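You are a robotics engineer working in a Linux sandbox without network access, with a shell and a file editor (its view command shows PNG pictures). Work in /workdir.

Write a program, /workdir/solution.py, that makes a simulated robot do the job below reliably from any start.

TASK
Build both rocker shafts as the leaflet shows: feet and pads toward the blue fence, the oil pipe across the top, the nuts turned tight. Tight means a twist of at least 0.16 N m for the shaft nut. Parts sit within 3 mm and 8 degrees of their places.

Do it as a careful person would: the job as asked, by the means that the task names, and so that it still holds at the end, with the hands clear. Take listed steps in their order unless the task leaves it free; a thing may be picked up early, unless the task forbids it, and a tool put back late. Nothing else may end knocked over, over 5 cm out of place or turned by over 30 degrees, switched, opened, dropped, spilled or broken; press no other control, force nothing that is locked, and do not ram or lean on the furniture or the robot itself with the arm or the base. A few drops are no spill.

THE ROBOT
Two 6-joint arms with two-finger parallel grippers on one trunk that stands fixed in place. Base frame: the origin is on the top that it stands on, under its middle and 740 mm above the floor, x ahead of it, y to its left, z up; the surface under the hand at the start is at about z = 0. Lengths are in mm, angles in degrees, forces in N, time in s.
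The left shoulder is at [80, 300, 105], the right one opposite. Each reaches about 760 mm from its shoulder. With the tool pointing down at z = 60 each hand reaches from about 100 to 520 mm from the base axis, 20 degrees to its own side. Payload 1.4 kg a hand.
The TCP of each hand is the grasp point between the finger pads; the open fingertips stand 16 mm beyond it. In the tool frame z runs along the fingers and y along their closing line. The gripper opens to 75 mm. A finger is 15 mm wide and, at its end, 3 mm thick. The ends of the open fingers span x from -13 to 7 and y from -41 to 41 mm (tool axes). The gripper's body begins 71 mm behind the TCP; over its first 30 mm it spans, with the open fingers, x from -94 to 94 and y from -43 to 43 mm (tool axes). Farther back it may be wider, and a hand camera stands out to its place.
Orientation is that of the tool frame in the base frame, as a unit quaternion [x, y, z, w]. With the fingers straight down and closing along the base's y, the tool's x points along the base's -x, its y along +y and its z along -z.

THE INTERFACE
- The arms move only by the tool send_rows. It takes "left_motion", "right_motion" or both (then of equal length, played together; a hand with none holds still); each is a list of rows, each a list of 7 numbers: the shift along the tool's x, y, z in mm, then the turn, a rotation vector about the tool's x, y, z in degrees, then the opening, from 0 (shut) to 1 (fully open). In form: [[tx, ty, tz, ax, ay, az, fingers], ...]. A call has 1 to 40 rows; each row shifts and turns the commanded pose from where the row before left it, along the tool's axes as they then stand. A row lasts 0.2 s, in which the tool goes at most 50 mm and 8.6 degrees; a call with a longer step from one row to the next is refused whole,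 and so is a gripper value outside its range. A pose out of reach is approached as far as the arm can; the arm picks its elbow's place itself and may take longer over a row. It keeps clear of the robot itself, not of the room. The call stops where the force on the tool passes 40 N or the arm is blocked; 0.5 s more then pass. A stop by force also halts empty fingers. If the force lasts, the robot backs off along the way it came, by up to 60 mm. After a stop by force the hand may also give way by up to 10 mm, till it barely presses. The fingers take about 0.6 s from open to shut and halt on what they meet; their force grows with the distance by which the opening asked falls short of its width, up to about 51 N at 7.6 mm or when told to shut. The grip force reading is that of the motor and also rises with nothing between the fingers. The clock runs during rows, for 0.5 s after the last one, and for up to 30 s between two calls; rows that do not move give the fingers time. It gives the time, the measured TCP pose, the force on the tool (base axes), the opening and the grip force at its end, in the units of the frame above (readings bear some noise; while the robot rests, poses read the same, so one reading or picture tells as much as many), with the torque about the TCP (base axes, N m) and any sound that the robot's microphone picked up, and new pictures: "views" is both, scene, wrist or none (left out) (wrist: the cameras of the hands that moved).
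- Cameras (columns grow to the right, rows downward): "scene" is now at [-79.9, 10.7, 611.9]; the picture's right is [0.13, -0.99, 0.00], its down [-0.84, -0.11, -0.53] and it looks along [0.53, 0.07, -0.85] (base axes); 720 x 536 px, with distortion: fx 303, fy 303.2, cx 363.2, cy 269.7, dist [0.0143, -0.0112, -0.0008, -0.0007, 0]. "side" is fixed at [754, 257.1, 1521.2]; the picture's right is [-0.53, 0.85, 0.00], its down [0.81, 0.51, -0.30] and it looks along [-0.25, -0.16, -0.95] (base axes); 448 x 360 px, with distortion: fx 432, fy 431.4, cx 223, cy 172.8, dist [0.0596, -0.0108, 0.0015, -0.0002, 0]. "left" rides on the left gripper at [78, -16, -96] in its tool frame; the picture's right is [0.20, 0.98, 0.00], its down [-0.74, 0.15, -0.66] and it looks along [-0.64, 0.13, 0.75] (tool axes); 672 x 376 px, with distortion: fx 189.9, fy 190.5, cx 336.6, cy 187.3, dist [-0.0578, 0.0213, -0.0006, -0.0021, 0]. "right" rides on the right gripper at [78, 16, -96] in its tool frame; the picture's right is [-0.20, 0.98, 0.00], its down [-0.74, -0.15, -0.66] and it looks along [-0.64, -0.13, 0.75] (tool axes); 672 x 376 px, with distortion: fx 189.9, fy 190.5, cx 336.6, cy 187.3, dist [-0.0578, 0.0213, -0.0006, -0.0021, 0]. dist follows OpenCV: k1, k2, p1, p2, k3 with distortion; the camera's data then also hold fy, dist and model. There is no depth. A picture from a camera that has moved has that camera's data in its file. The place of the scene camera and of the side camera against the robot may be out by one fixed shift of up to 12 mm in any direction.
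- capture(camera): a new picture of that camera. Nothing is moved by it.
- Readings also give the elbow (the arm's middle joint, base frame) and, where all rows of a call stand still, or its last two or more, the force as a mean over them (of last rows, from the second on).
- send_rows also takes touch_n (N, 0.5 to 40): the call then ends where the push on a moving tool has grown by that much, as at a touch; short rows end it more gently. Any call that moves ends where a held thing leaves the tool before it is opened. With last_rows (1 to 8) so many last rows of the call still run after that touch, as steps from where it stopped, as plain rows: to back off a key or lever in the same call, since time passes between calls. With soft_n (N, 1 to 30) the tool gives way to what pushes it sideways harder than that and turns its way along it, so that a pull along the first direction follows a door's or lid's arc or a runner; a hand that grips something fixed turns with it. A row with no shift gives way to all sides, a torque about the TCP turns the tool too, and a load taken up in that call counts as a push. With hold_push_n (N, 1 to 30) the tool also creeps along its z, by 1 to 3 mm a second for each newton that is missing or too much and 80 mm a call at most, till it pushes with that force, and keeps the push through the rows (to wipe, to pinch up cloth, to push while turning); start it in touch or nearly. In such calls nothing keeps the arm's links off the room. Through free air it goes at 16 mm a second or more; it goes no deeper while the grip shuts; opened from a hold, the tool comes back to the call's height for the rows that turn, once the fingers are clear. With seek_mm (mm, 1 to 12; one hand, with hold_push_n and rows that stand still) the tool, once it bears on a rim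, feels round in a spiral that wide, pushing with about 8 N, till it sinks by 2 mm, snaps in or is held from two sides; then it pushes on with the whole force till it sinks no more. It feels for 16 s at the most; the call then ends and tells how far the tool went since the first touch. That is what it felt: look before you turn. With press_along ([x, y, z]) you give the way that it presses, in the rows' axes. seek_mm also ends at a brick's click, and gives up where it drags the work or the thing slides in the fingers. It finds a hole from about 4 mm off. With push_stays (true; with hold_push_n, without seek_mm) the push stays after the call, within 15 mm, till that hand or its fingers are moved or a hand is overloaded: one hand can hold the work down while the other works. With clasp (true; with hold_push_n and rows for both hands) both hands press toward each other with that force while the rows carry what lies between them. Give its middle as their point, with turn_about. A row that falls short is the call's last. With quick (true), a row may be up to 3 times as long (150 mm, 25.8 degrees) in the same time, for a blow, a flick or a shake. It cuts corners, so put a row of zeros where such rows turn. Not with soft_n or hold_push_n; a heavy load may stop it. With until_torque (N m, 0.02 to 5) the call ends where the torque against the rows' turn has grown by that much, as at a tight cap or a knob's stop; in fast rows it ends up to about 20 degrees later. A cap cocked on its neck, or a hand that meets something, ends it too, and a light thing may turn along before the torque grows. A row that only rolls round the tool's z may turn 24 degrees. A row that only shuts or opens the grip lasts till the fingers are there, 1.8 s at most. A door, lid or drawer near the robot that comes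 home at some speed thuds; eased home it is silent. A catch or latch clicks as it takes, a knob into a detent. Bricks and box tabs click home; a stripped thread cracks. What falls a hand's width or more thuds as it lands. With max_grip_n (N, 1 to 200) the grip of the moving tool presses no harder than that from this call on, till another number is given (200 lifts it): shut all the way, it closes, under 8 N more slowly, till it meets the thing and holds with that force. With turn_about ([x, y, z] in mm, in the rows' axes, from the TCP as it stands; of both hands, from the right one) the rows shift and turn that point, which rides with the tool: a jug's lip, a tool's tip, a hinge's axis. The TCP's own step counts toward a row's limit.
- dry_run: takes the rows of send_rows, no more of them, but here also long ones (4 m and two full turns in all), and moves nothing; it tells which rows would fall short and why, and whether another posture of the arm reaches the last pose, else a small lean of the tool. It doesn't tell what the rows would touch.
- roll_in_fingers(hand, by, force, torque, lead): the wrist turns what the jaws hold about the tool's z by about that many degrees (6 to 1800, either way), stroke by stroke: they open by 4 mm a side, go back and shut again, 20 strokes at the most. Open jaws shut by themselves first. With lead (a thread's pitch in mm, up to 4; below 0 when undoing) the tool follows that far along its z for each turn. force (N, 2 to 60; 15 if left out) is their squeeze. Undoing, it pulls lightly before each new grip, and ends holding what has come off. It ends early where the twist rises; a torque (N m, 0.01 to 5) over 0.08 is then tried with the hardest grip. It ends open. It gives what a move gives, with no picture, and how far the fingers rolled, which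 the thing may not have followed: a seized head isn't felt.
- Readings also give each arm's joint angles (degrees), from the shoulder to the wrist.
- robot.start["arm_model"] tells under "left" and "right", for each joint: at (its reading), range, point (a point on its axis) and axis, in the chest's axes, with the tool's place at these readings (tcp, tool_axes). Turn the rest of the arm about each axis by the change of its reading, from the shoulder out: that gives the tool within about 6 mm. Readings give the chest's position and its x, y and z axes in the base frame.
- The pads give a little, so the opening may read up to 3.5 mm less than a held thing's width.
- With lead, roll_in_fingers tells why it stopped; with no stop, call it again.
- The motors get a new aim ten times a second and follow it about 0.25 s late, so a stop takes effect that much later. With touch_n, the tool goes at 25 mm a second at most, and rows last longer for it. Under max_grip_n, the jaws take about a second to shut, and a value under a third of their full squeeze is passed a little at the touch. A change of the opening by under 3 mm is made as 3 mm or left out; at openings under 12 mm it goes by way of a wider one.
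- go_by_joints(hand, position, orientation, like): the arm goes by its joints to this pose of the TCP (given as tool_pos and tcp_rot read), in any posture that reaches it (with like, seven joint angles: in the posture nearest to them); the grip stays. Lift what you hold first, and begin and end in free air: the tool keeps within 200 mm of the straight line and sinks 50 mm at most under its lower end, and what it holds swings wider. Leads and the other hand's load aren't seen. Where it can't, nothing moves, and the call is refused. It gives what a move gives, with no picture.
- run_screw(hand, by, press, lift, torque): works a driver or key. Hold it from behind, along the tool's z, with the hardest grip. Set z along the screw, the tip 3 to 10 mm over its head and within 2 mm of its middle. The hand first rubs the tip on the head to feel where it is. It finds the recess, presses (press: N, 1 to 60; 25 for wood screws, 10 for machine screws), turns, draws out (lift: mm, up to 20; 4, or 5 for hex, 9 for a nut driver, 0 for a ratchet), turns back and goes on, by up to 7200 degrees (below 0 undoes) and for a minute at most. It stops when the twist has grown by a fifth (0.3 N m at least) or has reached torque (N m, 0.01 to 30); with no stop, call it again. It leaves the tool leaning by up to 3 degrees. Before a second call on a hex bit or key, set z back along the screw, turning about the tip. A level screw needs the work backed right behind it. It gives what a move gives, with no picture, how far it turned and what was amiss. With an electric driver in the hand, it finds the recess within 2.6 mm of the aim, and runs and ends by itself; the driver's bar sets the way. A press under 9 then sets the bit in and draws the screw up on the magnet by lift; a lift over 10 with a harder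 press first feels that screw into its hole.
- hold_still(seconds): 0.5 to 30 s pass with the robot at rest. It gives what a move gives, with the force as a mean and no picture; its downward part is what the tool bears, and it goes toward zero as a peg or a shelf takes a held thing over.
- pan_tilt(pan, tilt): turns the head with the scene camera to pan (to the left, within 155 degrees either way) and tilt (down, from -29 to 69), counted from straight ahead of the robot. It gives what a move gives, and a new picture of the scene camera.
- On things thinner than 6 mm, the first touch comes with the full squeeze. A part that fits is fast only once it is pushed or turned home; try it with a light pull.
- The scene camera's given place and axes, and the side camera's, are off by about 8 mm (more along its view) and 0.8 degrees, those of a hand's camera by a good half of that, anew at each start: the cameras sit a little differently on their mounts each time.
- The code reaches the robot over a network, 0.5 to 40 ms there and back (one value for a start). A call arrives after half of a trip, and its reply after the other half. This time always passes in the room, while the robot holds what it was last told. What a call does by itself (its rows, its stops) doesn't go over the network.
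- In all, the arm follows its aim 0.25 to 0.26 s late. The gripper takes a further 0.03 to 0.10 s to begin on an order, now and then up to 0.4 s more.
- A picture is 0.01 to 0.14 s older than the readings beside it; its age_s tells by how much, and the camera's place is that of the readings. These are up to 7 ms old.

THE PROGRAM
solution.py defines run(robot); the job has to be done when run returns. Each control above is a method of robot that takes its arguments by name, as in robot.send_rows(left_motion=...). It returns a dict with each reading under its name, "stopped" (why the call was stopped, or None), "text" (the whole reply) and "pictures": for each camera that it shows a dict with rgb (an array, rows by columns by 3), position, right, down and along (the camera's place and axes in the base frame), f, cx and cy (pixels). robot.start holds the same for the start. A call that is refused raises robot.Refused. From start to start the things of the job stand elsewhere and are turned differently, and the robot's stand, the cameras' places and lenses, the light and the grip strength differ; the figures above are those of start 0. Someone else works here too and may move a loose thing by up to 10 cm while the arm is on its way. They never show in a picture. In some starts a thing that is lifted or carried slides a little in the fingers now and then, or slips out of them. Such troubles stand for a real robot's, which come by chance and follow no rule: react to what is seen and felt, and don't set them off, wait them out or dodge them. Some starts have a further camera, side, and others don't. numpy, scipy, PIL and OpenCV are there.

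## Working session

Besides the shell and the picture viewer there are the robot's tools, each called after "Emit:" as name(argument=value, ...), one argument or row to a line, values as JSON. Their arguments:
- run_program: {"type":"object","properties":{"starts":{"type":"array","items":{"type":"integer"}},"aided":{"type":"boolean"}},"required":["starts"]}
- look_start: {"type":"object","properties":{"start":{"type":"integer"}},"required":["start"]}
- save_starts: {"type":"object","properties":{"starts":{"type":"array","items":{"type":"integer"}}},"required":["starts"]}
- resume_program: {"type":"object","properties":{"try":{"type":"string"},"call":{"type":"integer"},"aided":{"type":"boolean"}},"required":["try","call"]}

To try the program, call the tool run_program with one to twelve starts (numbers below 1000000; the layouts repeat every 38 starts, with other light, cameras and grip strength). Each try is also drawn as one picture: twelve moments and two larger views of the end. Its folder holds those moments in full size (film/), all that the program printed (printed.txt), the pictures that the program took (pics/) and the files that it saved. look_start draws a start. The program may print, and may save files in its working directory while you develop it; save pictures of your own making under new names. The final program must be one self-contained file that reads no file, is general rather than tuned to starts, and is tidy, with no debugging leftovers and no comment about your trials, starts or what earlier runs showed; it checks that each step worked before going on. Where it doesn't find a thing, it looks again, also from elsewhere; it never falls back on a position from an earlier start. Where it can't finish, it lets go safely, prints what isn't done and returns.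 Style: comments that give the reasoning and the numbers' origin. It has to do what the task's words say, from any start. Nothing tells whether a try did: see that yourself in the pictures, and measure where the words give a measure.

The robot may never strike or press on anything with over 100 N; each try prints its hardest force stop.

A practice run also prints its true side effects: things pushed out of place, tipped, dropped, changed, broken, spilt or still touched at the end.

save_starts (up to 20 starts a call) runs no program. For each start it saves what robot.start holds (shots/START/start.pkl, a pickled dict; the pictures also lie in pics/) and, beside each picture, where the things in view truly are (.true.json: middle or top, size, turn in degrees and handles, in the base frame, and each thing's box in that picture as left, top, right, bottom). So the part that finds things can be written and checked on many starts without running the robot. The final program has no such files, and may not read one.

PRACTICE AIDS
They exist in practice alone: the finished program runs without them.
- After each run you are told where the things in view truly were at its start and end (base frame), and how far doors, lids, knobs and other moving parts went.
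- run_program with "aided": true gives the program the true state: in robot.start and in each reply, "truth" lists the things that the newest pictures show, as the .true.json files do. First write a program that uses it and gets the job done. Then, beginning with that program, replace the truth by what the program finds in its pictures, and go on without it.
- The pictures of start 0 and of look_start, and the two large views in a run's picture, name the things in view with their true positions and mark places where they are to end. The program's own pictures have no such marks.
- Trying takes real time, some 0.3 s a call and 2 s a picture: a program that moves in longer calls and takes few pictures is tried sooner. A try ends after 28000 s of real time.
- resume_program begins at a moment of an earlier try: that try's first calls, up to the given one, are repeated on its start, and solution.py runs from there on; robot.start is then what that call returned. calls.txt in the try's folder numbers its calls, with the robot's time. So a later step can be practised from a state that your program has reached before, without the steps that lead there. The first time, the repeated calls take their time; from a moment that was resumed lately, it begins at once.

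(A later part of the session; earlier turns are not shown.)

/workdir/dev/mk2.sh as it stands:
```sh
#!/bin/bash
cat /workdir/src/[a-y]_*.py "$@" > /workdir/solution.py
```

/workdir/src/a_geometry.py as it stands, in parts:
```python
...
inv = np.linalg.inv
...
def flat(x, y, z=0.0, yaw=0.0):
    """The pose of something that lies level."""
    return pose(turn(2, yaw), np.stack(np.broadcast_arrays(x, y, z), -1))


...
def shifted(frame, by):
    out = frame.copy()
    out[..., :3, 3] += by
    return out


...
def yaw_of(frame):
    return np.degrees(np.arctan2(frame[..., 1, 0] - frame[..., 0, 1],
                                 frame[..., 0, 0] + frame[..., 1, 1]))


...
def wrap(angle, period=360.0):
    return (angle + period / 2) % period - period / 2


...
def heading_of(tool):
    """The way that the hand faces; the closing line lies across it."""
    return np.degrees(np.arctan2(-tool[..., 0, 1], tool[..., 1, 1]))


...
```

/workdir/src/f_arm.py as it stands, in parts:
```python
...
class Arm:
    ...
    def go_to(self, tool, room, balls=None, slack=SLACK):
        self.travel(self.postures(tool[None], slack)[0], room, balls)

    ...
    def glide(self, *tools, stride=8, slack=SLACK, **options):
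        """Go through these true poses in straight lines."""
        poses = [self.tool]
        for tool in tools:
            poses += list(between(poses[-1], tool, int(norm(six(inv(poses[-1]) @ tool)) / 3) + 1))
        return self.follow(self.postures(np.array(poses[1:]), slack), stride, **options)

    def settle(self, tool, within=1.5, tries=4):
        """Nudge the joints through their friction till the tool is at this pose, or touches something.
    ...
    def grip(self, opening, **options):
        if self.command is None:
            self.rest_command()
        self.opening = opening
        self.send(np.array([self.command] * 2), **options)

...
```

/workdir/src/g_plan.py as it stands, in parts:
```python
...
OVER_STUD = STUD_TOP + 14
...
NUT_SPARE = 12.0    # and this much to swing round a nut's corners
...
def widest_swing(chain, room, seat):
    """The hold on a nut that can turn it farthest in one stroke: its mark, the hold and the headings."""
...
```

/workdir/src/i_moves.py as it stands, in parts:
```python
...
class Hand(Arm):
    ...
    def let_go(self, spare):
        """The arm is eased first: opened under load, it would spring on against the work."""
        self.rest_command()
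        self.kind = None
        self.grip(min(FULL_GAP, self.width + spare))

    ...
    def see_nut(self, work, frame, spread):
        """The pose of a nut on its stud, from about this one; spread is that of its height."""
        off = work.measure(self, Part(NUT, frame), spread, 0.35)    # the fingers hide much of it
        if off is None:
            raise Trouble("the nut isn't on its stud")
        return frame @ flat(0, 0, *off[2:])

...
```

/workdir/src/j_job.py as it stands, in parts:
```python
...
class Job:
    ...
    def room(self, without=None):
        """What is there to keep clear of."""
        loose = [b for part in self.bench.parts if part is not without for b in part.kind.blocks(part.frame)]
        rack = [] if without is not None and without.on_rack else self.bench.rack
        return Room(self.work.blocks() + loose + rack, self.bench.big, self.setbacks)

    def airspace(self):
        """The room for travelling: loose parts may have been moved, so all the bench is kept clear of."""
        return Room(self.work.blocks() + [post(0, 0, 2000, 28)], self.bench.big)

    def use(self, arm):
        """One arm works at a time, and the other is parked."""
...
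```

```bash
cd /workdir/runs; grep -E "stroke|tight|seated nut|swing" 040_start243/notes.txt | cut -c1-130 | tail -24; grep SNAP 040_start243/notes.txt | tail -3; head -c 1500 ../dev/e13.py; grep -l -i "loosen\|break" ../dev/e*.py; cat ../src/b_shapes.py
```

```text
 847 p162   stroke 8 -9.50 [0.1 0.1 0.1] False 20.20
 850 p163   seated nut 165.06 [-0.1  0.1 -0.1 14.9] 0.73 53 colour 0.00
 853 p163   stroke 9 -9.90 [ 0.  -0.   0.1] False 20.20
 859 p163   stroke 10 -9.24 [0.1 0.  0.1] False 18.00
 865 p163   stroke 11 -9.61 [0.1 0.1 0.1] False 20.20
 870 p163   stroke 12 -9.62 [ 0.  -0.   0.1] False 20.20
 873 p164   seated nut 163.04 [ 0.   0.2 -0.6 -2. ] 0.68 53 colour 0.00
 876 p164   stroke 13 -9.66 [0.1 0.1 0.1] False 18.00
 882 p164   stroke 14 -9.31 [0.1 0.1 0.1] False 20.20
 888 p164   stroke 15 -9.57 [0.  0.1 0.1] False 20.20
 893 p164   stroke 16 -9.64 [0.1 0.  0.1] False 18.00
 896 p165   seated nut 160.46 [ -0.1   0.1   0.8 -12.6] 0.70 41 colour 0.00
 900 p165   stroke 17 -9.49 [0.1 0.  0.1] False 20.20
 905 p165   stroke 18 -9.77 [0. 0. 0.] False 20.20
 911 p165   stroke 19 -9.38 [0.2 0.1 0.1] False 18.00
 916 p165   stroke 20 -9.37 [0.1 0.2 0.1] False 20.20
 919 p166   seated nut 159.28 [-0.   0.1  0.  14.9] 0.76 36 colour 0.00
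 923 p166   stroke 21 -9.04 [ 0.1 -0.1  0.3] False 18.00
 929 p166   stroke 22 86.81 [0.1 0.  0.1] True 20.20
 932 p167   seated nut 158.84 [ -0.1  -0.    0.1 -19.4] 0.70 35 colour 0.00
 935 p167   tight 2 45.56 [-0.1 -0.2  0.4] 18.00
 936 p167   tight 3.50 43.93 [-0.  -0.2  0.5] 18.00
 937 p167   tight 5 41.47 [ 0.1 -0.   0.5] 18.20
 938 p167   tight 6.50 37.96 [-0.  -0.1  0.7] 18.20
 635 p140 SNAP 635 15 clock [1548.6]
 776 p153 SNAP 776 16 clock [1859.1]
 941 p167 SNAP 941 17 clock [2206.4]
class Stub:
    big=None
    def is_bare(s,spots): return spots[:,0]>0
def stage0():
    c=lambda k,x,y,yaw,z=0,o=(0,0):Part(k,flat(x-4,y-5,z,yaw)@flat(-o[0],-o[1]))
    return [c(PEDESTAL,134,-130,-16,0,(0,6.2)),c(WASHER,450,-127,0,12),c(INLET,592,-18,168,0,(-8,1)),c(SLEEVE,536,-386,0),c(INLET,264,412,99,0,(-8,1)),c(WASHER,450,-189,0,12),c(PEDESTAL,183,-224,-79,0,(0,6.2)),c(PEDESTAL,553,-175,27,0,(0,6.2)),
      c(WASHER,450,-251,0,12),c(EXHAUST,99,154,36,0,(-4,1)),c(SLEEVE,372,-162,0),c(EXHAUST,279,248,47,0,(-4,1)),c(WASHER,450,-313,0,12),c(PEDESTAL,282,-332,-14,0,(0,6.2)),c(PIPE,170,-12,139),c(NUT,523,48,-31),c(NUT,470,107,-22)]
def setup(robot):
    job=Job(Spy(robot)); F,sup=find_fixture(View(robot.start['pictures']['scene'])); job.work=Work(F); job.bench=Stub(); job.bench.parts=stage0()
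    for h,a in job.arms.items(): a.mount,_=fit_mount(View(robot.start['pictures'][h]),h,75)
    return job
_blocks=Work.blocks
Work.blocks=lambda s:_blocks(s)+[block(s.fixture,-700,-150,200,400,300),block(s.fixture,380,900,300,500,130)]
STEPS=[(k,i) for layer in LAYERS for i,k in enumerate(layer)]
RESUME=None
def run(robot):
    try:
        if RESUME: job=restore(robot,*RESUME)
        else:
            job=setup(robot)
            for a in job.arms.values(): job.park(a)
            for a in job.arms.values(): calibrate(job,a)
        for kind,shaft in STEPS[len(job.work.fitted):]:
            snap(job); job.fit(kind,shaft)
    finally: save()
../dev/e11.py
../dev/e12.py


# ----------------------------------------------------------------------------
# Shapes: the edges that a camera can see of a thing, and the solids that hide edges.
# ----------------------------------------------------------------------------
def circle(x, y, radius, count=16):
    a = np.arange(count) * 2 * np.pi / count
    return np.c_[x + radius * np.cos(a), y + radius * np.sin(a)]


class Shape:
    """Edge points with their tangents. Where radii isn't 0 the point is on a round bar's axis."""

    def __init__(self):
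        self.points, self.tangents, self.radii = np.zeros((0, 3)), np.zeros((0, 3)), np.zeros(0)
        self.solids = []

    def add(self, points, tangents, radius=0.0):
        self.points = np.vstack([self.points, points])
        self.tangents = np.vstack([self.tangents, np.broadcast_to(tangents, np.shape(points))])
        self.radii = np.r_[self.radii, np.broadcast_to(radius, len(points))]

    def line(self, a, b, count, radius=0.0):
        a, b = np.array(a, float), np.array(b, float)
        self.add(a + (np.arange(count)[:, None] + 0.5) / count * (b - a), (b - a) / norm(b - a), radius)

    def arc(self, x, y, z, radius, count, start=0, end=360):
        a = np.radians(start + (np.arange(count) + 0.5) / count * (end - start))
        self.add(np.c_[x + radius * np.cos(a), y + radius * np.sin(a), z + 0 * a],
                 np.c_[-np.sin(a), np.cos(a), 0 * a])

    def rod(self, a, b, radius, count):
        """A round bar: its two outlines depend on where it is seen from."""
        for signed in {radius, -radius}:
            self.line(a, b, count, signed)

    def prism(self, outline, low, high):
        """An upright convex solid (outline counter-clockwise), kept as half spaces."""
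        q = np.array(outline, float)
        side = np.roll(q, -1, 0) - q
        n = np.c_[side[:, 1], -side[:, 0]] / norm(side, axis=1)[:, None]
        self.solids.append(np.vstack([np.c_[n, 0 * n[:, 0], (n * q).sum(1)],
                                      [0, 0, 1, high], [0, 0, -1, -low]]))

    def box(self, x0, x1, y0, y1, z0, z1, bevel, counts, foot=False):
        """A box. Of edges rounded by a bevel only the outline shows."""
        def corners(inset):
            return [(x0 + inset, y0 + inset), (x1 - inset, y0 + inset),
                    (x1 - inset, y1 - inset), (x0 + inset, y1 - inset)]

        self.prism(corners(0.2 * bevel), z0 + 0.2 * bevel, z1 - 0.2 * bevel)
        ends = corners(bevel)
        for i, (a, b) in enumerate(zip(ends, ends[1:] + ends[:1])):
            for z in (z1 - bevel, z0 + bevel)[:1 + foot]:
                self.rod((*a, z), (*b, z), bevel, counts[i % 2])
            self.rod((*a, z0 + bevel), (*a, z1 - bevel), bevel, counts[2])

    def edges(self, eye):
        toward = eye - self.points
        toward -= self.tangents * (toward * self.tangents).sum(1, keepdims=True)
        far = norm(toward, axis=1, keepdims=True) + 1e-9
        radii = self.radii[:, None]
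        near = np.minimum(np.abs(radii) / far, 1.0)
        return self.points + (np.abs(radii) * near * toward + radii * np.sqrt(1 - near ** 2)
                              * np.cross(self.tangents, toward)) / far, self.tangents

    def hides(self, eye, points, shrink=0.4):
        """Which of the points lie behind one of the solids."""
        hidden = np.zeros(len(points), bool)
        for planes in self.solids:
            room = planes[:, 3] - shrink - planes[:, :3] @ eye
            rate = (points - eye) @ planes[:, :3].T
            t = room / np.where(np.abs(rate) < 1e-9, 1e-9, rate)
            enter = np.where(rate <= -1e-9, t, -np.inf).max(1)
            leave = np.where(rate > -1e-9, t, np.inf).min(1)
            hidden |= (enter < leave) & (enter < 1) & (leave > 0)
        return hidden


def in_sight(eye, points, blockers, shrink=0.4):
    """Which points none of the blockers, (shape, pose) pairs, hides."""
    shown = np.ones(len(points), bool)
    for shape, frame in blockers:
        back = inv(frame)
        shown &= ~shape.hides(place(back, eye[None])[0], place(back, points), shrink)
    return shown


# The fixture, measured from hand camera pictures. Its origin is on the bench midway between the
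# shafts; x runs along the fence from the IN shaft to the EX shaft, y toward the fence.
SHAFT_X = (-65.0, 65.0)
PLATE = (-135.1, 124.9, -44.4, 75.2, 2.1, 11.7)     # x0, x1, y0, y1, z0, z1; between its bevels
FENCE = (-129.8, 115.7, 30.1, 38.9, 12.0, 151.1)
BLOCK = (-24.2, 24.2, -22.8, 24.5, 12.0, 34.1)      # under each shaft
BOLT_X, BOLT_Y = (-122.0, 112.0), (-32.1, 63.0)
SEAT_Z, SHOULDER_Z, STUD_TOP = 40.0, 146.0, 176.1
SHAFT_RADIUS, STUD_RADIUS = 9.8, 5.37


def fixture_shape(stacks=(SEAT_Z, SEAT_Z)):
    """stacks: how high the two shafts are covered by parts."""
    shape = Shape()
    shape.box(*PLATE, 0, (24, 12, 1), foot=True)
    shape.box(*FENCE, 4.2, (24, 1, 14))
    shape.line((FENCE[0] + 3, FENCE[2], 14.2), (FENCE[1] - 3, FENCE[2], 14.2), 16)
    for x in BOLT_X:                                # the washers of the front bolts
        shape.arc(x, BOLT_Y[0], 15.4, 8.25, 12)
    for x, stack in zip(SHAFT_X, stacks):
        shape.box(x + BLOCK[0], x + BLOCK[1], *BLOCK[2:], 0, (5, 5, 2))
        shape.arc(x, 0, 36.8, 15, 12)               # the foot of the boss that the parts sit on
        shape.prism(circle(x, 0, SHAFT_RADIUS), BLOCK[5], SHOULDER_Z)
        shape.prism(circle(x, 0, STUD_RADIUS), SHOULDER_Z, STUD_TOP)
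        if stack < SHOULDER_Z - 12:
            shape.rod((x, 0, stack + 5), (x, 0, SHOULDER_Z - 3), SHAFT_RADIUS,
                      int((SHOULDER_Z - stack) / 6))
            shape.arc(x, 0, SHOULDER_Z, 9.45, 12)
        if stack < STUD_TOP - 12:
            shape.rod((x, 0, max(stack, SHOULDER_Z) + 4), (x, 0, STUD_TOP - 3), STUD_RADIUS, 8)
            shape.arc(x, 0, STUD_TOP, 5.05, 8)
    return shape


# A finger's outline in the tool frame, measured from the hand cameras: at each z its thickness
# (on the flat face toward the camera, at x = 5.7) and the x of its curved back.
FINGER_Z = np.array([16.0, 8, 0, -10, -25, -40])
FINGER_THICK = np.array([3.0, 4.44, 5.88, 7.52, 13.53, 19.78])
FINGER_BACK = np.array([-2.0, -12.19, -20.21, -28.7, -41.73, -54.52])
FINGER_FACE = 5.7


def finger_outline(side, gap):
    outer = np.c_[FINGER_FACE + 0 * FINGER_Z, side * (gap / 2 + FINGER_THICK), FINGER_Z]
    inner = np.c_[FINGER_BACK, side * (gap / 2 + 0.051 * (16 - FINGER_Z)), FINGER_Z]
    return outer, inner


def finger_shape(gap):
    shape = Shape()
    for side in (-1, 1):
        outer, inner = finger_outline(side, gap)
        shape.line((FINGER_FACE, side * gap / 2, 16), outer[0], 3)
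        for i in range(5):
            shape.line(outer[i], outer[i + 1], 4)
            if i:
                shape.line(inner[i], inner[i + 1], 4)
    return shape
```

```bash
cd /workdir; cat src/d_vision.py; sed -n '/^def against_bench/,/^def judge/p' src/h_find.py | head -24
```

```text
# ----------------------------------------------------------------------------
# Pictures, and the fitting of shapes to their edges.
# ----------------------------------------------------------------------------
class View:
    """A picture. frame is the camera's pose as read; mask marks where the robot is in the way."""

    def __init__(self, picture):
        self.rgb = np.ascontiguousarray(picture["rgb"])
        self.focal = np.array([picture["f"], picture.get("fy", picture["f"])], float)
        self.centre = np.array([picture["cx"], picture["cy"]]) - 0.5   # from the first pixel's middle
        self.dist = np.array(picture.get("dist", np.zeros(5)), float)
        u, _, v = np.linalg.svd(np.array([picture[k] for k in ("right", "down", "along")]).T)
        self.frame = pose(u @ v, picture["position"])
        self.mask = np.ones(self.rgb.shape[:2], np.uint8)
        self.mask[2:-2, 2:-2] = 0
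        # Logarithms make edges independent of the light's strength and colour. The channels are
        # brightness, red against green and blue against green; 25 damps the grain in the dark.
        log = np.log(cv2.GaussianBlur(self.rgb.astype(np.float32), (0, 0), 0.6) + 25)
        self.tones = np.dstack([log.mean(2), 2 * (log[..., 0] - log[..., 1]),
                                1.5 * (log[..., 2] - log[..., 1])])
        self.slants = {}

    def pixels(self, points):
        """Where points of the camera's frame are in the picture."""
        depth = np.maximum(points[..., 2], 1e-3)
        x, y = points[..., 0] / depth, points[..., 1] / depth
        r = np.minimum(x * x + y * y, 6.0)
        k1, k2, p1, p2, k3 = self.dist
        gain = 1 + r * (k1 + r * (k2 + r * k3))
        bent = np.stack([x * gain + 2 * p1 * x * y + p2 * (r + 2 * x * x),
                         y * gain + p1 * (r + 2 * y * y) + 2 * p2 * x * y], -1)
        return np.clip(bent * self.focal + self.centre, -9000, 9000)

    def project(self, points):
        return self.pixels(place(inv(self.frame), points.reshape(-1, 3))).reshape(
            points.shape[:-1] + (2,))

    def on_level(self, pixels, z):
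        """Where the rays through these pixels meet the height z."""
        matrix = np.array([[self.focal[0], 0, self.centre[0]],
                           [0, self.focal[1], self.centre[1]], [0, 0, 1]])
        plane = cv2.undistortPoints(np.array(pixels, float).reshape(-1, 1, 2), matrix, self.dist)
        rays = np.c_[plane.reshape(-1, 2), np.ones(len(plane))] @ self.frame[:3, :3].T
        eye = self.frame[:3, 3]
        return eye + rays * (z - eye[2]) / np.minimum(rays[:, 2:], -1e-3)

    def shows(self, pixels):
        return sample(self.mask, pixels, cv2.INTER_NEAREST, 1) == 0

    def cover(self, points):
        """Mask the convex hull of points of the camera's frame."""
        points = points[points[:, 2] > 0.3 * norm(points, axis=1)]
        if len(points) > 2:
            hull = cv2.convexHull(np.round(self.pixels(points)).astype(np.int32))
            cv2.fillConvexPoly(self.mask, hull, 1)

    def cover_blocks(self, blocks):
        """Mask things that stand on the bench."""
        for x, y, cos, sin, half_x, half_y, radius, top in blocks:
            rim = circle(0, 0, radius + 1.5, 12)
            rim = (rim + np.sign(rim + 1e-6) * (half_x, half_y)) @ [[cos, sin], [-sin, cos]] + (x, y)
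            self.cover(place(inv(self.frame), np.vstack(
                [np.c_[rim, np.full(12, z)] for z in np.linspace(0, top, 2 + int(top / 40))])))

    def without(self, blocks):
        """A copy in which these things are masked."""
        view = copy(self)
        view.mask = self.mask.copy()
        view.cover_blocks(blocks)
        return view

    def cover_balls(self, balls):
        corners = np.array(list(product((-0.7, 0.7), repeat=3)))
        for ball in balls:
            self.cover(place(inv(self.frame), ball[:3] + ball[3] * np.vstack([corners, np.eye(3), -np.eye(3)])))

    def cover_gripper(self, mount, gap):
        to_camera = inv(mount)
        for side in (-1, 1):
            outer, inner = finger_outline(side, gap)
            y = side * gap / 2
            rim = np.vstack([[(6, y + side * 28, -75), (6, y + side * 28, -52)], outer[::-1],
                             [(FINGER_FACE, y, 16)], inner, [(-90, y, -68), (0, y, -75)]])
            rim = np.round(self.pixels(place(to_camera, rim))).astype(np.int32)
            cv2.fillPoly(self.mask, [rim], 1)
            cv2.polylines(self.mask, [rim], True, 1, 3)
        self.cover(place(to_camera, np.array(list(product(
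            np.linspace(-94, 8, 8), np.linspace(-68, 68, 9), (-64, -95, -125))))))

    def slant(self, blur):
        """The edges' direction as a doubled angle, of length near 1 on any clear edge."""
        if blur not in self.slants:
            gx = cv2.Sobel(self.tones, -1, 1, 0, scale=1 / 8)
            gy = cv2.Sobel(self.tones, -1, 0, 1, scale=1 / 8)
            xx, yy, xy = (gx * gx).sum(2), (gy * gy).sum(2), (gx * gy).sum(2)
            field = np.dstack([xx - yy, 2 * xy]) / (xx + yy + 0.03 ** 2)[..., None]
            self.slants[blur] = cv2.GaussianBlur(field, (0, 0), blur)
        return self.slants[blur]

    def steps(self, pixels, normals, reach):
        """The three strongest edges along each normal: their offsets (px) and strengths."""
        s = np.arange(-reach - 1, reach + 1.01, 0.5)
        line = pixels[:, None] + s[:, None] * normals[:, None]
        beside = (normals[:, ::-1] * [-1, 1])[:, None]
        profile = sum(sample(self.tones, line + k * beside) for k in (-1, 0, 1)) / 3
        rise = norm(profile[:, 2:] - profile[:, :-2], axis=2)
        a, b, c = rise[:, :-2], rise[:, 1:-1], rise[:, 2:]
        peaks = np.where((b > a) & (b >= c), b, 0)
        offsets = s[2:-2] + 0.5 * np.clip(0.5 * (a - c) / np.minimum(a - 2 * b + c, -1e-6), -0.5, 0.5)
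        best = np.argsort(-peaks, 1)[:, :3]
        return np.take_along_axis(offsets, best, 1), np.take_along_axis(peaks, best, 1)


def sample(image, pixels, how=cv2.INTER_LINEAR, outside=0):
    """The image's values at pixels[..., 2]."""
    points = np.asarray(pixels, np.float32).reshape(-1, 2)
    rows = np.zeros((len(points) // 1024 + 1, 1024, 2), np.float32)   # remap wants a 2-D block
    rows.reshape(-1, 2)[:len(points)] = points
    values = cv2.remap(image, rows, None, how, borderValue=outside)
    return values.reshape((-1,) + image.shape[2:])[:len(points)].reshape(
        np.shape(pixels)[:-1] + image.shape[2:])


class Fit:
    """Fits a shape's pose in the camera's frame, frame_of(x), to the edges of a view.

    x has the prior mean 0 and the given covariance. blockers are (shape, pose) pairs, in the
    shape's own frame, that may hide its edges.
    """

    def __init__(self, view, shape, frame_of, covariance, blockers=()):
        self.view, self.shape, self.frame_of, self.blockers = view, shape, frame_of, blockers
        self.prior = np.diag(np.square(covariance)) if np.ndim(covariance) == 1 else covariance
        self.x = np.zeros(len(self.prior))
        self.support, self.count, self.information = 0.0, 0, 0 * self.prior
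        self.matches = (np.zeros((0, 2)), np.zeros(0))

    def visible(self, x):
        """The edge points in sight, their pixels and their normals in the picture."""
        frame = self.frame_of(x)
        eye = inv(frame)[:3, 3]
        points, tangents = self.shape.edges(eye)
        seen = place(frame, points)
        pixels = self.view.pixels(seen)
        keep = (seen[:, 2] > 15) & self.view.shows(pixels)
        points, tangents, pixels = points[keep], tangents[keep], pixels[keep]
        keep = ~self.shape.hides(eye, points) & in_sight(eye, points, self.blockers, -0.7)
        run = self.view.pixels(place(frame, points + 0.1 * tangents)) - pixels
        run /= norm(run, axis=1)[:, None] + 1e-12
        return points[keep], pixels[keep], (run[:, ::-1] * [-1, 1])[keep]

    def search(self, rounds=((4, 3000, 1.2), (2.5, 1500, 0.5), (1.5, 1000, 0.2))):
        """Try poses drawn from the prior on blurred edges, ever closer round the best."""
        root = np.linalg.cholesky(self.prior)
        for blur, count, spread in rounds:
            points, _, normals = self.visible(self.x)
            if len(points) < 8:
                break
            points, normals = points[::len(points) // 150 + 1], normals[::len(points) // 150 + 1]
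            doubled = np.c_[normals[:, 0] ** 2 - normals[:, 1] ** 2, 2 * normals.prod(1)]
            tries = self.x + spread * draw.normal(size=(count, len(self.x))) @ root.T
            tries[0] = self.x
            pixels = self.view.pixels(place(self.frame_of(tries), points))
            score = (sample(self.view.slant(blur), pixels) * doubled).sum(2).mean(1)
            self.x = tries[score.argmax()]
        return self

    def refine(self, widths=(3, 2.2, 1.6, 1.2, 0.9, 0.7, 0.6, 0.6)):
        """Gauss-Newton steps; each point is drawn to the edges within a shrinking width (px)."""
        pull = inv(self.prior)
        for width in widths:
            points, pixels, normals = self.visible(self.x)
            self.count = len(points)
            if self.count < 8:
                self.support = 0.0
                break
            offsets, strengths = self.view.steps(pixels, normals, np.ceil(2.5 * width + 1))
            shares = np.minimum(strengths, 0.3) ** 2 * np.exp(-0.5 * (offsets / (1.5 * width)) ** 2)
            total = shares.sum(1)
            miss = (shares * offsets).sum(1) / (total + 1e-9)
            trust = total / (total + 0.008)
            moved = self.view.pixels(place(self.frame_of(self.x + 0.01 * np.eye(len(self.x))), points))
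            slope = ((moved - pixels) * normals).sum(2).T / 0.01
            # Neighbouring points err alike, so each counts as if it were twice as far off.
            weights = trust / (2 * width) ** 2
            self.information = slope.T @ (slope * weights[:, None])
            self.x = self.x + np.linalg.solve(self.information + pull,
                                              slope.T @ (weights * miss) - pull @ self.x)
            self.support, self.matches = trust.mean(), (pixels, trust)
        return self

    def evidence(self):
        """About how many pixels of edge the pose explains, less those that it wrongly expects."""
        pixels, trust = self.matches
        crowd = np.exp(-0.5 * (norm(pixels[:, None] - pixels, axis=2) / 1.2) ** 2).sum(1)
        return ((trust - 0.4) / crowd).sum()

    def covariance(self):
        return inv(self.information + inv(self.prior))


def nominal_mount(hand):
    """The hand camera's pose in the tool frame, as the readings have it."""
    s = -SIDE[hand]
    u, _, v = np.linalg.svd([[-0.2026 * s, -0.7388, -0.6427], [0.9793, -0.1527 * s, -0.133 * s],
                             [0, -0.6563, 0.7545]])
    return pose(u @ v, (78, 16.3 * s, -96.9))


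def fit_mount(view, hand, gap):
    """Where the camera truly sits on the hand, from the outline of the open fingers."""
    nominal = nominal_mount(hand)
    fit = Fit(view, finger_shape(gap), lambda x: inv(nominal @ nudge(x)),
              [2.8, 2.8, 6, 0.25, 0.25, 0.25]).search().refine()
    return nominal @ nudge(fit.x), fit.support


def colour_classes(view):
    """Masks of the bench's green, the fence's blue and what is dark."""
    bright, red, blue = np.moveaxis(cv2.GaussianBlur(view.tones, (0, 0), 1.0), -1, 0)
    greenish = (red < -0.2) & (blue < 0.05)
    level = [np.median(c[greenish]) if greenish.any() else 0 for c in (bright, red, blue)]
    is_blue = (blue - level[2] > 0.25) & (red - level[1] < 0.1)
    is_green = (np.abs(red - level[1]) < 0.2) & (np.abs(blue - level[2]) < 0.15)
    is_dark = (bright < level[0] - 0.35) & (red - level[1] > 0.2)
    return is_green, is_blue, is_dark


def find_fixture(view):
    """From a head camera picture: how well the fixture's edges are met, its pose, and the camera's error."""
    green, blue, dark = colour_classes(view)
    *_, stats, middles = cv2.connectedComponentsWithStats(blue.astype(np.uint8))
    # Probes: blue on the fence's face, dark on the plate before it, green round the plate.
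    probes = [(blue, [(x, 31, z) for x in (-125, -110, -30, -10, 10, 30, 95, 111)
                      for z in (40, 70, 100, 125, 141)]),
              (dark, [(x, y, 10) for x in (-128, -105, -25, 0, 25, 105) for y in (-38, -15, 15)]),
              (green, [(x, -55, 0) for x in range(-130, 131, 26)]
               + [(x, y, 0) for x in (-148, 138) for y in (-40, -15, 10)]
               + [(x, 36, 165) for x in range(-120, 111, 30)])]
    best = (0.0, None)
    for k in np.argsort(-stats[1:, cv2.CC_STAT_AREA])[:4] + 1:
        near = view.on_level([middles[k]], 80)[0]
        if stats[k, cv2.CC_STAT_AREA] < 150 or norm(near[:2]) > 1000:
            continue
        x, y, yaw = [g.ravel() for g in np.meshgrid(
            np.arange(-100, 101, 8.0), np.arange(-100, 101, 8.0), np.arange(-180, 1, 5.0))]
        frames = flat(near[0] + x, near[1] + y, 0, yaw)
        score = sum(sample(cv2.GaussianBlur(mask.astype(np.float32), (0, 0), 1.5),
                           view.project(place(frames, np.array(points, float)))).mean(1)
                    for mask, points in probes)
        if score.max() > best[0]:
            best = (score.max(), frames[score.argmax()])
    if best[0] < 1.5:
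        return 0.0, None, None
    # Free: the fixture's x, y and yaw, and the camera's own error (8 mm, 0.8 degrees).
    fit = Fit(view, fixture_shape(), lambda x: inv(view.frame @ nudge(x[..., 3:])) @ best[1]
              @ flat(x[..., 0], x[..., 1], 0, x[..., 2]), [10, 10, 4, 5, 5, 9, 0.5, 0.5, 0.5])
    fit.search(((2, 3000, 0.7), (1.2, 2000, 0.3))).refine((1.5, 1.2, 1, 0.8, 0.7, 0.6, 0.6))
    return fit.support, best[1] @ flat(*fit.x[:2], 0, fit.x[2]), nudge(fit.x[3:])
def against_bench(view):
    """A picture's brightness and redness over those of the bench."""
    green = (view.tones[..., 1] < -0.2) & (view.tones[..., 2] < 0.05) & (view.mask == 0)
    level = np.median(view.tones[green], 0) if green.any() else np.zeros(3)
    return view.tones - level.astype(np.float32)


def pixel_size(eye, focal, points):
    """How many mm a pixel covers on level faces at these points, the slant taken in."""
    far = norm(points - eye, axis=-1)
    return far / focal * np.sqrt(far / np.maximum(eye[..., 2] - points[..., 2], 1))


def colour_doubt(part, view, tones, shown=True):
    """By how much the colours speak against a part. The bounds are those of some 700 sightings."""
    kind = part.kind
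    pixels = view.project(place(part.frame, kind.face))
    shown = view.shows(pixels) & shown
    if shown.sum() < 4:
        return 0.25
    bright, _, blue = np.median(sample(tones, pixels[shown]), 0)
    doubt = 4 * max(0, blue + 0.1 if kind in (WASHER, PIPE) else -0.02 - blue)       # brass or steel
    low, high = {PEDESTAL: (-0.1, 1), INLET: (-0.2, 1), EXHAUST: (-2, -0.3), SLEEVE: (-2, 0),
                 NUT: (-0.4, 1)}.get(kind, (-2, 1))
```

```bash
cd /workdir/dev; cat > e21.py <<'E'
RESUME=('040_start243',941)
def _run(robot):
    job=Job(robot)
    for part in job.work.fitted[-2:][::-1]:
        seat=part.frame
        ways = {arm: widest_swing(arm.chain, job.room(), seat) for arm in job.workers}
        arm = job.use(max(ways, key=lambda arm: ways[arm][0])); _,hold,(start,end)=ways[arm]
        at=lambda z,h: seat @ flat(0, 0, z - seat[2, 3], h) @ hold.tool
        heading=lambda: wrap(heading_of(inv(seat) @ arm.tool) - 90) + 90
        mid=(start+end)/2; arm.width=hold.width
        arm.grip(hold.width+NUT_SPARE); arm.go_to(at(OVER_STUD,mid),job.airspace())
        nut=arm.see_nut(job.work,shifted(seat,(0,0,1)),2)
        h0=mid+30-(mid+30-yaw_of(inv(seat)@nut))%60
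        arm.glide(at(nut[2,3],h0-8)); arm.glide(at(nut[2,3],h0-4),stride=6); print('free back',arm.torque); arm.glide(at(nut[2,3],h0),stride=6); print('free back',arm.torque); arm.settle(at(nut[2,3],h0),2,2)
        nut=arm.see_nut(job.work,nut,1); print('nut',nut[2,3],yaw_of(inv(seat)@nut)%60,'heading',heading())
        arm.grip(0); print('gap',arm.gap,arm.torque)
        for by in (1,1.5,2,2.5,3,3.5,4,4.5,5,5,5,5,5,5,5,5):
            arm.glide(at(nut[2,3],heading()+by),stride=6); o=robot.hold_still(seconds=0.5); print(by,'%.1f'%heading(),'%.2f'%arm.torque[2],o[arm.hand+'_wrist_torque'][2],arm.gap)
        arm.let_go(NUT_SPARE); nut=arm.see_nut(job.work,nut,1); print('nut',nut[2,3],yaw_of(inv(seat)@nut)%60)
        arm.glide(at(OVER_STUD,heading()),stride=12)
E
./mk2.sh h.py e21.py
```

```text
(no output)
```

Emit:
resume_program(
  try="040_start243",
  call=941,
)

```text
start 243: the program ran to its end; ended at 2350 s after 90 calls; force stops 0; side effects: none; picture: runs/041_start243/film.png
truly, at the start (base frame, mm): shaft pedestal middle [541.0, -174.0, 11.0], turned -180.0 degrees; thrust washer middle [400.0, -77.0, 14.0], turned -90.0 degrees; inlet rocker middle [51.0, 123.0, 8.0], turned -76.0 degrees; spacer sleeve middle [314.0, -106.0, 12.0], turned 132.0 degrees; inlet rocker middle [266.0, 326.0, 8.0], turned -39.0 degrees; thrust washer middle [400.0, -139.0, 14.0], turned -90.0 degrees; shaft pedestal middle [513.0, 29.0, 11.0], turned -133.0 degrees; shaft pedestal middle [192.0, -361.0, 11.0], turned -118.0 degrees; thrust washer middle [400.0, -201.0, 14.0], turned -90.0 degrees; exhaust rocker middle [132.0, 463.0, 8.0], turned 155.0 degrees; spacer sleeve middle [131.0, -149.0, 12.0], turned -170.0 degrees; exhaust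 rocker middle [400.0, 317.0, 8.0], turned 105.0 degrees; thrust washer middle [400.0, -263.0, 14.0], turned -90.0 degrees; shaft pedestal middle [507.0, -344.0, 11.0], turned -96.0 degrees; oil pipe middle [176.0, 39.0, 12.0], turned 52.0 degrees; shaft nut middle [227.0, 421.0, 8.0], turned -90.0 degrees
truly, at the end (base frame, mm): shaft pedestal middle [316.0, 165.0, 137.0], turned -92.0 degrees; thrust washer middle [310.0, 165.0, 64.0], turned -135.0 degrees; inlet rocker middle [311.0, 173.0, 114.0], turned -90.0 degrees; spacer sleeve middle [310.0, 165.0, 94.0], turned 118.0 degrees; inlet rocker middle [311.0, 173.0, 74.0], turned -90.0 degrees; thrust washer middle [310.0, 165.0, 124.0], turned -150.0 degrees; shaft pedestal middle [316.0, 165.0, 51.0], turned -89.0 degrees; shaft pedestal middle [316.0, 35.0, 137.0], turned -89.0 degrees; thrust washer middle [310.0, 35.0, 124.0], turned -45.0 degrees; exhaust rocker middle [311.0, 39.0, 114.0], turned -89.0 degrees; spacer sleeve middle [310.0, 35.0, 94.0], turned -34.0 degrees; exhaust rocker middle [311.0, 39.0, 74.0], turned -91.0 degrees; thrust washer middle [310.0, 35.0, 64.0], turned -75.0 degrees; shaft pedestal middle [316.0, 35.0, 51.0], turned -89.0 degrees; oil pipe middle [310.0, 101.0, 161.0], turned 91.0 degrees; shaft nut middle [310.0, 35.0, 166.0], turned -24.0 degrees
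free back [ 0.1  0.1 -0.1]
free back [-0.  -0.  -0.1]
nut 160.08655697160933 39.53849018550016 heading 43.62695603725416
gap 18.2 [-0.1  0.1 -0.2]
1 42.8 -0.17 -0.23 18.2
1.5 43.1 -0.32 -0.34 18.0
2 43.6 -0.48 -0.4 18.0
2.5 44.5 -0.53 -0.39 18.0
3 46.0 -0.49 -0.42 18.0
3.5 48.2 -0.36 -0.33 18.0
4 51.6 -0.30 -0.23 18.0
4.5 55.8 -0.20 -0.2 18.0
5 60.5 -0.12 -0.17 18.0
5 65.7 -0.12 -0.06 18.0
5 70.8 -0.12 -0.1 18.0
5 76.1 -0.08 -0.08 18.0
5 81.0 -0.10 -0.06 18.0
5 85.9 -0.07 -0.06 18.0
5 91.0 -0.05 -0.12 18.0
5 96.1 -0.10 -0.06 18.0
nut 160.00124505702107 37.14980651201613
free back [-0.   0.1 -0.1]
free back [ 0.   0.1 -0.1]
nut 158.24631186073393 43.65003285183115 heading 41.87700547223096
gap 18.2 [ 0.   0.1 -0.1]
1 42.7 -0.15 -0.11 18.0
1.5 43.7 -0.30 -0.22 18.0
2 44.9 -0.27 -0.25 18.0
2.5 46.5 -0.32 -0.3 18.0
3 49.0 -0.26 -0.25 18.0
3.5 51.7 -0.23 -0.21 18.0
4 55.6 -0.18 -0.17 18.0
4.5 59.8 -0.13 -0.13 18.0
5 64.9 -0.08 -0.06 18.0
5 70.0 -0.11 -0.06 18.0
5 75.0 -0.06 -0.1 18.0
5 80.2 -0.08 -0.07 18.0
5 85.3 -0.06 -0.07 18.0
5 90.5 -0.06 -0.1 18.0
5 95.2 -0.11 -0.05 18.0
5 100.4 -0.08 -0.11 18.0
nut 159.03932819514577 41.999613910929085
```

```bash
cd /workdir; ls; ls dev | head -80; wc -l src/*; cat src/a_geometry.py
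```

```text
dev
pics
runs
shots
solution.py
src
start0
v
all.sh
allt.pkl
arms.pkl
ba.py
base.py
cal1.py
cal2.py
cal3.py
cal4.py
cal5.py
cal6.py
cal7.py
cal8.py
cal9.py
calls.py
cam.py
ctx.sh
det.pkl
e1.py
e10.py
e11.py
e12.py
e13.py
e14.py
e15.py
e16.py
e17.py
e18.py
e19.py
e2.py
e20.py
e21.py
e3.py
e4.py
e5.py
e6.py
e7.py
e8.py
e9.py
ed.py
edge.py
entries.py
final.py
fing.pkl
fing1.py
fix1.py
fix2.py
fix3.py
fixtures.pkl
h.py
jobs.pkl
keep.py
keep10.py
keep2.py
keep3.py
keep4.py
keep5.py
keep6.py
keep7.py
keep8.py
keep9.py
kin.py
lag.py
layouts.py
lib.py
loads.py
mk.sh
mk2.sh
mon.sh
mont.py
notes.txt
parts1.py
px
sh.py
short.py
sim.py
slips.py
sv.py
sw.py
t1.py
   255 src/a_geometry.py
   146 src/b_shapes.py
   192 src/c_parts.py
   261 src/d_vision.py
   228 src/e_room.py
   234 src/f_arm.py
   245 src/g_plan.py
   338 src/h_find.py
   307 src/i_moves.py
   538 src/j_job.py
  2744 total
from collections import Counter
from contextlib import suppress
from copy import copy
from itertools import product
from operator import itemgetter

import cv2
import numpy as np
from scipy.sparse.csgraph import dijkstra
from scipy.spatial.transform import Rotation

# ----------------------------------------------------------------------------
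# Geometry. Poses are 4 x 4 matrices; lengths are in mm and angles in degrees.
# ----------------------------------------------------------------------------
inv = np.linalg.inv
norm = np.linalg.norm
draw = np.random.default_rng(0)


def pose(rot=None, at=(0, 0, 0)):
    rot = np.eye(3) if rot is None else np.asarray(rot)
    at = np.asarray(at, float)
    out = np.zeros(np.broadcast_shapes(rot.shape[:-2], at.shape[:-1]) + (4, 4))
    out[..., :3, :3], out[..., :3, 3], out[..., 3, 3] = rot, at, 1
    return out


def turn(axis, angle):
    """Rotation(s) about the axis 0, 1 or 2."""
    a = np.radians(angle)
    i, j = (axis + 1) % 3, (axis + 2) % 3
    out = np.zeros(np.shape(a) + (3, 3))
    out[..., axis, axis] = 1
    out[..., i, i] = out[..., j, j] = np.cos(a)
    out[..., j, i], out[..., i, j] = np.sin(a), -np.sin(a)
    return out


def flat(x, y, z=0.0, yaw=0.0):
    """The pose of something that lies level."""
    return pose(turn(2, yaw), np.stack(np.broadcast_arrays(x, y, z), -1))


def nudge(v):
    """The pose of a shift v[:3] and a rotation vector v[3:]."""
    v = np.asarray(v, float)
    return pose(Rotation.from_rotvec(v[..., 3:], degrees=True).as_matrix(), v[..., :3])


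def rotvec(rot):
    return Rotation.from_matrix(rot).as_rotvec(degrees=True)


def six(frame):
    """The inverse of nudge."""
    return np.concatenate([frame[..., :3, 3], rotvec(frame[..., :3, :3])], -1)


def place(frame, points):
    """Points of a frame (or of a stack of frames) in the frame above it."""
    return points @ np.swapaxes(frame[..., :3, :3], -1, -2) + frame[..., None, :3, 3]


def shifted(frame, by):
    out = frame.copy()
    out[..., :3, 3] += by
    return out


def slid(frame, x, y, yaw):
    """The frame, shifted over the bench and turned about the upright through its origin."""
    spot = pose(at=frame[:3, 3])
    return spot @ flat(x, y, 0, yaw) @ inv(spot) @ frame


def lowest(frames, balls):
    """The height of the lowest of a frame's balls (x, y, z, radius)."""
    return (frames[..., 2, :3] @ balls[:, :3].T - balls[:, 3]).min(-1) + frames[..., 2, 3]


def yaw_of(frame):
    return np.degrees(np.arctan2(frame[..., 1, 0] - frame[..., 0, 1],
                                 frame[..., 0, 0] + frame[..., 1, 1]))


def lean_of(frame):
    return np.degrees(np.arccos(np.clip(frame[..., 2, 2], -1, 1)))


def wrap(angle, period=360.0):
    return (angle + period / 2) % period - period / 2


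def attitude(heading, pitch):
    """Fingers down, then swung toward the heading by pitch: the closing line stays level."""
    return turn(2, heading) @ turn(1, 180.0 - np.asarray(pitch))


def heading_of(tool):
    """The way that the hand faces; the closing line lies across it."""
    return np.degrees(np.arctan2(-tool[..., 0, 1], tool[..., 1, 1]))


def between(a, b, steps):
    """Poses on the straight way from a (left out) to b."""
    t = np.arange(1, steps + 1)[:, None] / steps
    swing = Rotation.from_rotvec(t * rotvec(a[:3, :3].T @ b[:3, :3]), degrees=True)
    return pose(a[:3, :3] @ swing.as_matrix(), a[:3, 3] + t * (b[:3, 3] - a[:3, 3]))


# ----------------------------------------------------------------------------
# The arm's kinematics, with the lengths that robot.start["arm_model"] gives.
# Joints: base yaw, shoulder, elbow, wrist pitch, wrist yaw, roll; the same signs for both arms.
# ----------------------------------------------------------------------------
SIDE = {"left": 1, "right": -1}
OTHER = {"left": "right", "right": "left"}
BASE = {hand: np.array([60.0, 300.0 * side, 0.0]) for hand, side in SIDE.items()}
SHOULDER = (20.0, 105.0)            # out from the base axis, and up
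UPPER_ARM, FOREARM, WRIST = 264.0, 252.2, 74.0
FOREARM_CRANK = 13.76               # the forearm's line against the elbow's reading
TCP_FROM_WRIST = np.array([43.95, 0.0, 166.3])   # the fingers stand off the roll axis
JOINT_LOW = np.array([-148.0, -88, 2, -88, -88, -118])
JOINT_HIGH = np.array([148.0, 118, 175, 88, 88, 118])


def links(hand, q):
    """The shoulder, elbow and wrist points and the tool's pose for joint angles q[..., 6]."""
    q = np.asarray(q, float)
    yaw = turn(2, q[..., 0])

    def along(angle, length):
        return (yaw @ turn(1, angle))[..., 2] * length

    shoulder = BASE[hand] + yaw @ np.array([SHOULDER[0], 0, SHOULDER[1]])
    elbow = shoulder + along(q[..., 1], UPPER_ARM)
    wrist = elbow + along(q[..., 1] + q[..., 2] - FOREARM_CRANK, FOREARM)
    pitch = q[..., 1:4].sum(-1)
    pivot = wrist + along(pitch, WRIST)
    rot = yaw @ turn(1, pitch) @ turn(0, q[..., 4]) @ turn(2, q[..., 5])
    return shoulder, elbow, wrist, pivot, pose(rot, pivot + rot @ TCP_FROM_WRIST)


def forward(hand, q):
    return links(hand, q)[-1]


def inverse(hand, tool):
    """Joint angles for tool poses; out of reach the elbow comes out stretched."""
    rot = tool[..., :3, :3]
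    pivot = tool[..., :3, 3] - rot @ TCP_FROM_WRIST - BASE[hand]
    yaw = np.degrees(np.arctan2(pivot[..., 1], pivot[..., 0]))
    local = turn(2, -yaw) @ rot
    pitch = np.degrees(np.arctan2(local[..., 0, 2], local[..., 2, 2])) % 360
    side = -np.degrees(np.arcsin(np.clip(local[..., 1, 2], -1, 1)))
    roll = np.degrees(np.arctan2(local[..., 1, 0], local[..., 1, 1]))
    radius = np.hypot(pivot[..., 0], pivot[..., 1])
    out = radius - SHOULDER[0] - WRIST * np.sin(np.radians(pitch))
    up = pivot[..., 2] - SHOULDER[1] - WRIST * np.cos(np.radians(pitch))
    cosine = (out ** 2 + up ** 2 - UPPER_ARM ** 2 - FOREARM ** 2) / (2 * UPPER_ARM * FOREARM)
    bend = np.arccos(np.clip(cosine, -1, 1))
    lean = np.degrees(np.arctan2(out, up)
                      - np.arctan2(FOREARM * np.sin(bend), UPPER_ARM + FOREARM * np.cos(bend)))
    elbow = np.degrees(bend) + FOREARM_CRANK
    return np.stack([yaw, lean, elbow, pitch - lean - elbow, side, roll], -1)


def leeway(q):
    """How many degrees the joints keep from the nearest limit."""
    angles = np.radians([q[..., 1], q[..., 1] + q[..., 2] - FOREARM_CRANK, q[..., 1:4].sum(-1)])
    radius = SHOULDER[0] + np.tensordot([UPPER_ARM, FOREARM, WRIST], np.sin(angles), 1)
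    # A stretched elbow and a wrist over the base axis are singular, so they count as limits. So does
    # the fold of elbow and wrist from which dry_run tells that the arm would meet itself.
    return np.min([np.minimum(q - JOINT_LOW, JOINT_HIGH - q).min(-1), q[..., 2] - FOREARM_CRANK - 12,
                   (radius - 50) / 4, 167 - q[..., 2] - q[..., 3] / 2], 0)


def gravity_levers(hand, q):
    """What gravity does at each joint, from rough link weights (in kg m)."""
    q = np.asarray(q, float)
    shoulder, elbow, wrist, pivot, tool = links(hand, q)
    yaw = turn(2, q[..., 0])
    across = yaw[..., 1]
    grip = pivot + tool[..., :3, :3] @ np.array([5.0, 0, 70])
    masses = [(1.4, (shoulder + elbow) / 2), (1.0, (elbow + wrist) / 2), (0.4, wrist),
              (0.4, pivot), (0.7, grip)]
    joints = [(shoulder, across, 0), (elbow, across, 1), (wrist, across, 3),
              (pivot, (yaw @ turn(1, q[..., 1:4].sum(-1)))[..., 0], 4), (pivot, tool[..., :3, 2], 4)]
    out = [sum(m * (np.cross(at - point, [0, 0, -1]) * axis).sum(-1) for m, at in masses[first:])
           for point, axis, first in joints]
    return np.stack([0 * out[0]] + out, -1) / 1000


# Roughly how many mm the fingertips travel for a degree of each joint.
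JOINT_TRAVEL = np.array([7.0, 8, 7, 4.5, 3.2, 1.5])


class Chain:
    """Where an arm truly is for given joint readings: a Kalman filter fed by its own camera.

    The state is the base's error (6), the joints' offsets (6), their give under gravity (6), a
    shift of the tool (3) and a local rest (6) that fades as the arm moves on. The spreads are
    those of fits to many views of the fixture; the wrist's offsets are by far the largest.
    """
    SPREAD = np.array([12, 12, 6, 0.6, 0.6, 2, 0.1, 0.3, 0.3, 3, 2, 4, 0.01, 0.2, 0.2, 2, 2, 2,
                       2, 1, 4, 0.6, 0.6, 0.6, 0.15, 0.15, 0.15])
    GIVE = np.array([0, 0.35, 0.2, 3, 4, 0])     # degrees per kg m
    LOCAL = slice(21, 27)

    def __init__(self, hand):
        self.hand = hand
        self.state, self.covariance = np.zeros(len(self.SPREAD)), np.diag(self.SPREAD ** 2)

    def parts(self, q, state):
        """The base's correction, the joints' errors and the tool's correction."""
        base = pose(at=BASE[self.hand]) @ nudge(state[..., :6]) @ pose(at=-BASE[self.hand])
        errors = state[..., 6:12] + (self.GIVE + state[..., 12:18]) * gravity_levers(self.hand, q)
        return base, errors, pose(at=state[..., 18:21]) @ nudge(state[..., self.LOCAL])

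    def links(self, q):
        """The links in the arm's own frame, and that frame."""
        base, errors, tip = self.parts(q, self.state)
        *points, tool = links(self.hand, q + errors)
        return (*points, tool @ tip, base)

    def tool(self, q, state=None):
        base, errors, tip = self.parts(q, self.state if state is None else state)
        return base @ forward(self.hand, q + errors) @ tip

    def solve(self, tool):
        """The joint readings that bring the tool to these poses."""
        base, _, tip = self.parts(np.zeros(6), self.state)
        true = inverse(self.hand, inv(base) @ tool @ inv(tip))
        return true - self.parts(true - self.state[6:12], self.state)[1]

    def slopes(self, q):
        return six(inv(self.tool(q)) @ self.tool(q, self.state + 0.01 * np.eye(len(self.state)))).T / 0.01

    def doubt(self, q):
        """The covariance of the tool's pose, as a nudge."""
        slopes = self.slopes(q)
        return slopes @ self.covariance @ slopes.T

    def learn(self, q, found, covariance):
        """Take in a picture's verdict: the tool's nudge and the covariance that is left of doubt."""
        doubt = self.doubt(q)
        gain = self.covariance @ self.slopes(q).T @ inv(doubt)
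        self.state = self.state + gain @ found
        self.covariance = self.covariance - gain @ (doubt - covariance) @ gain.T

    def moved(self, distance):
        keep = np.ones(len(self.state))
        keep[self.LOCAL] = np.exp(-distance / 200)
        self.state = self.state * keep
        self.covariance = (self.covariance * np.outer(keep, keep)
                           + np.diag((1 - keep ** 2) * self.SPREAD ** 2))
```

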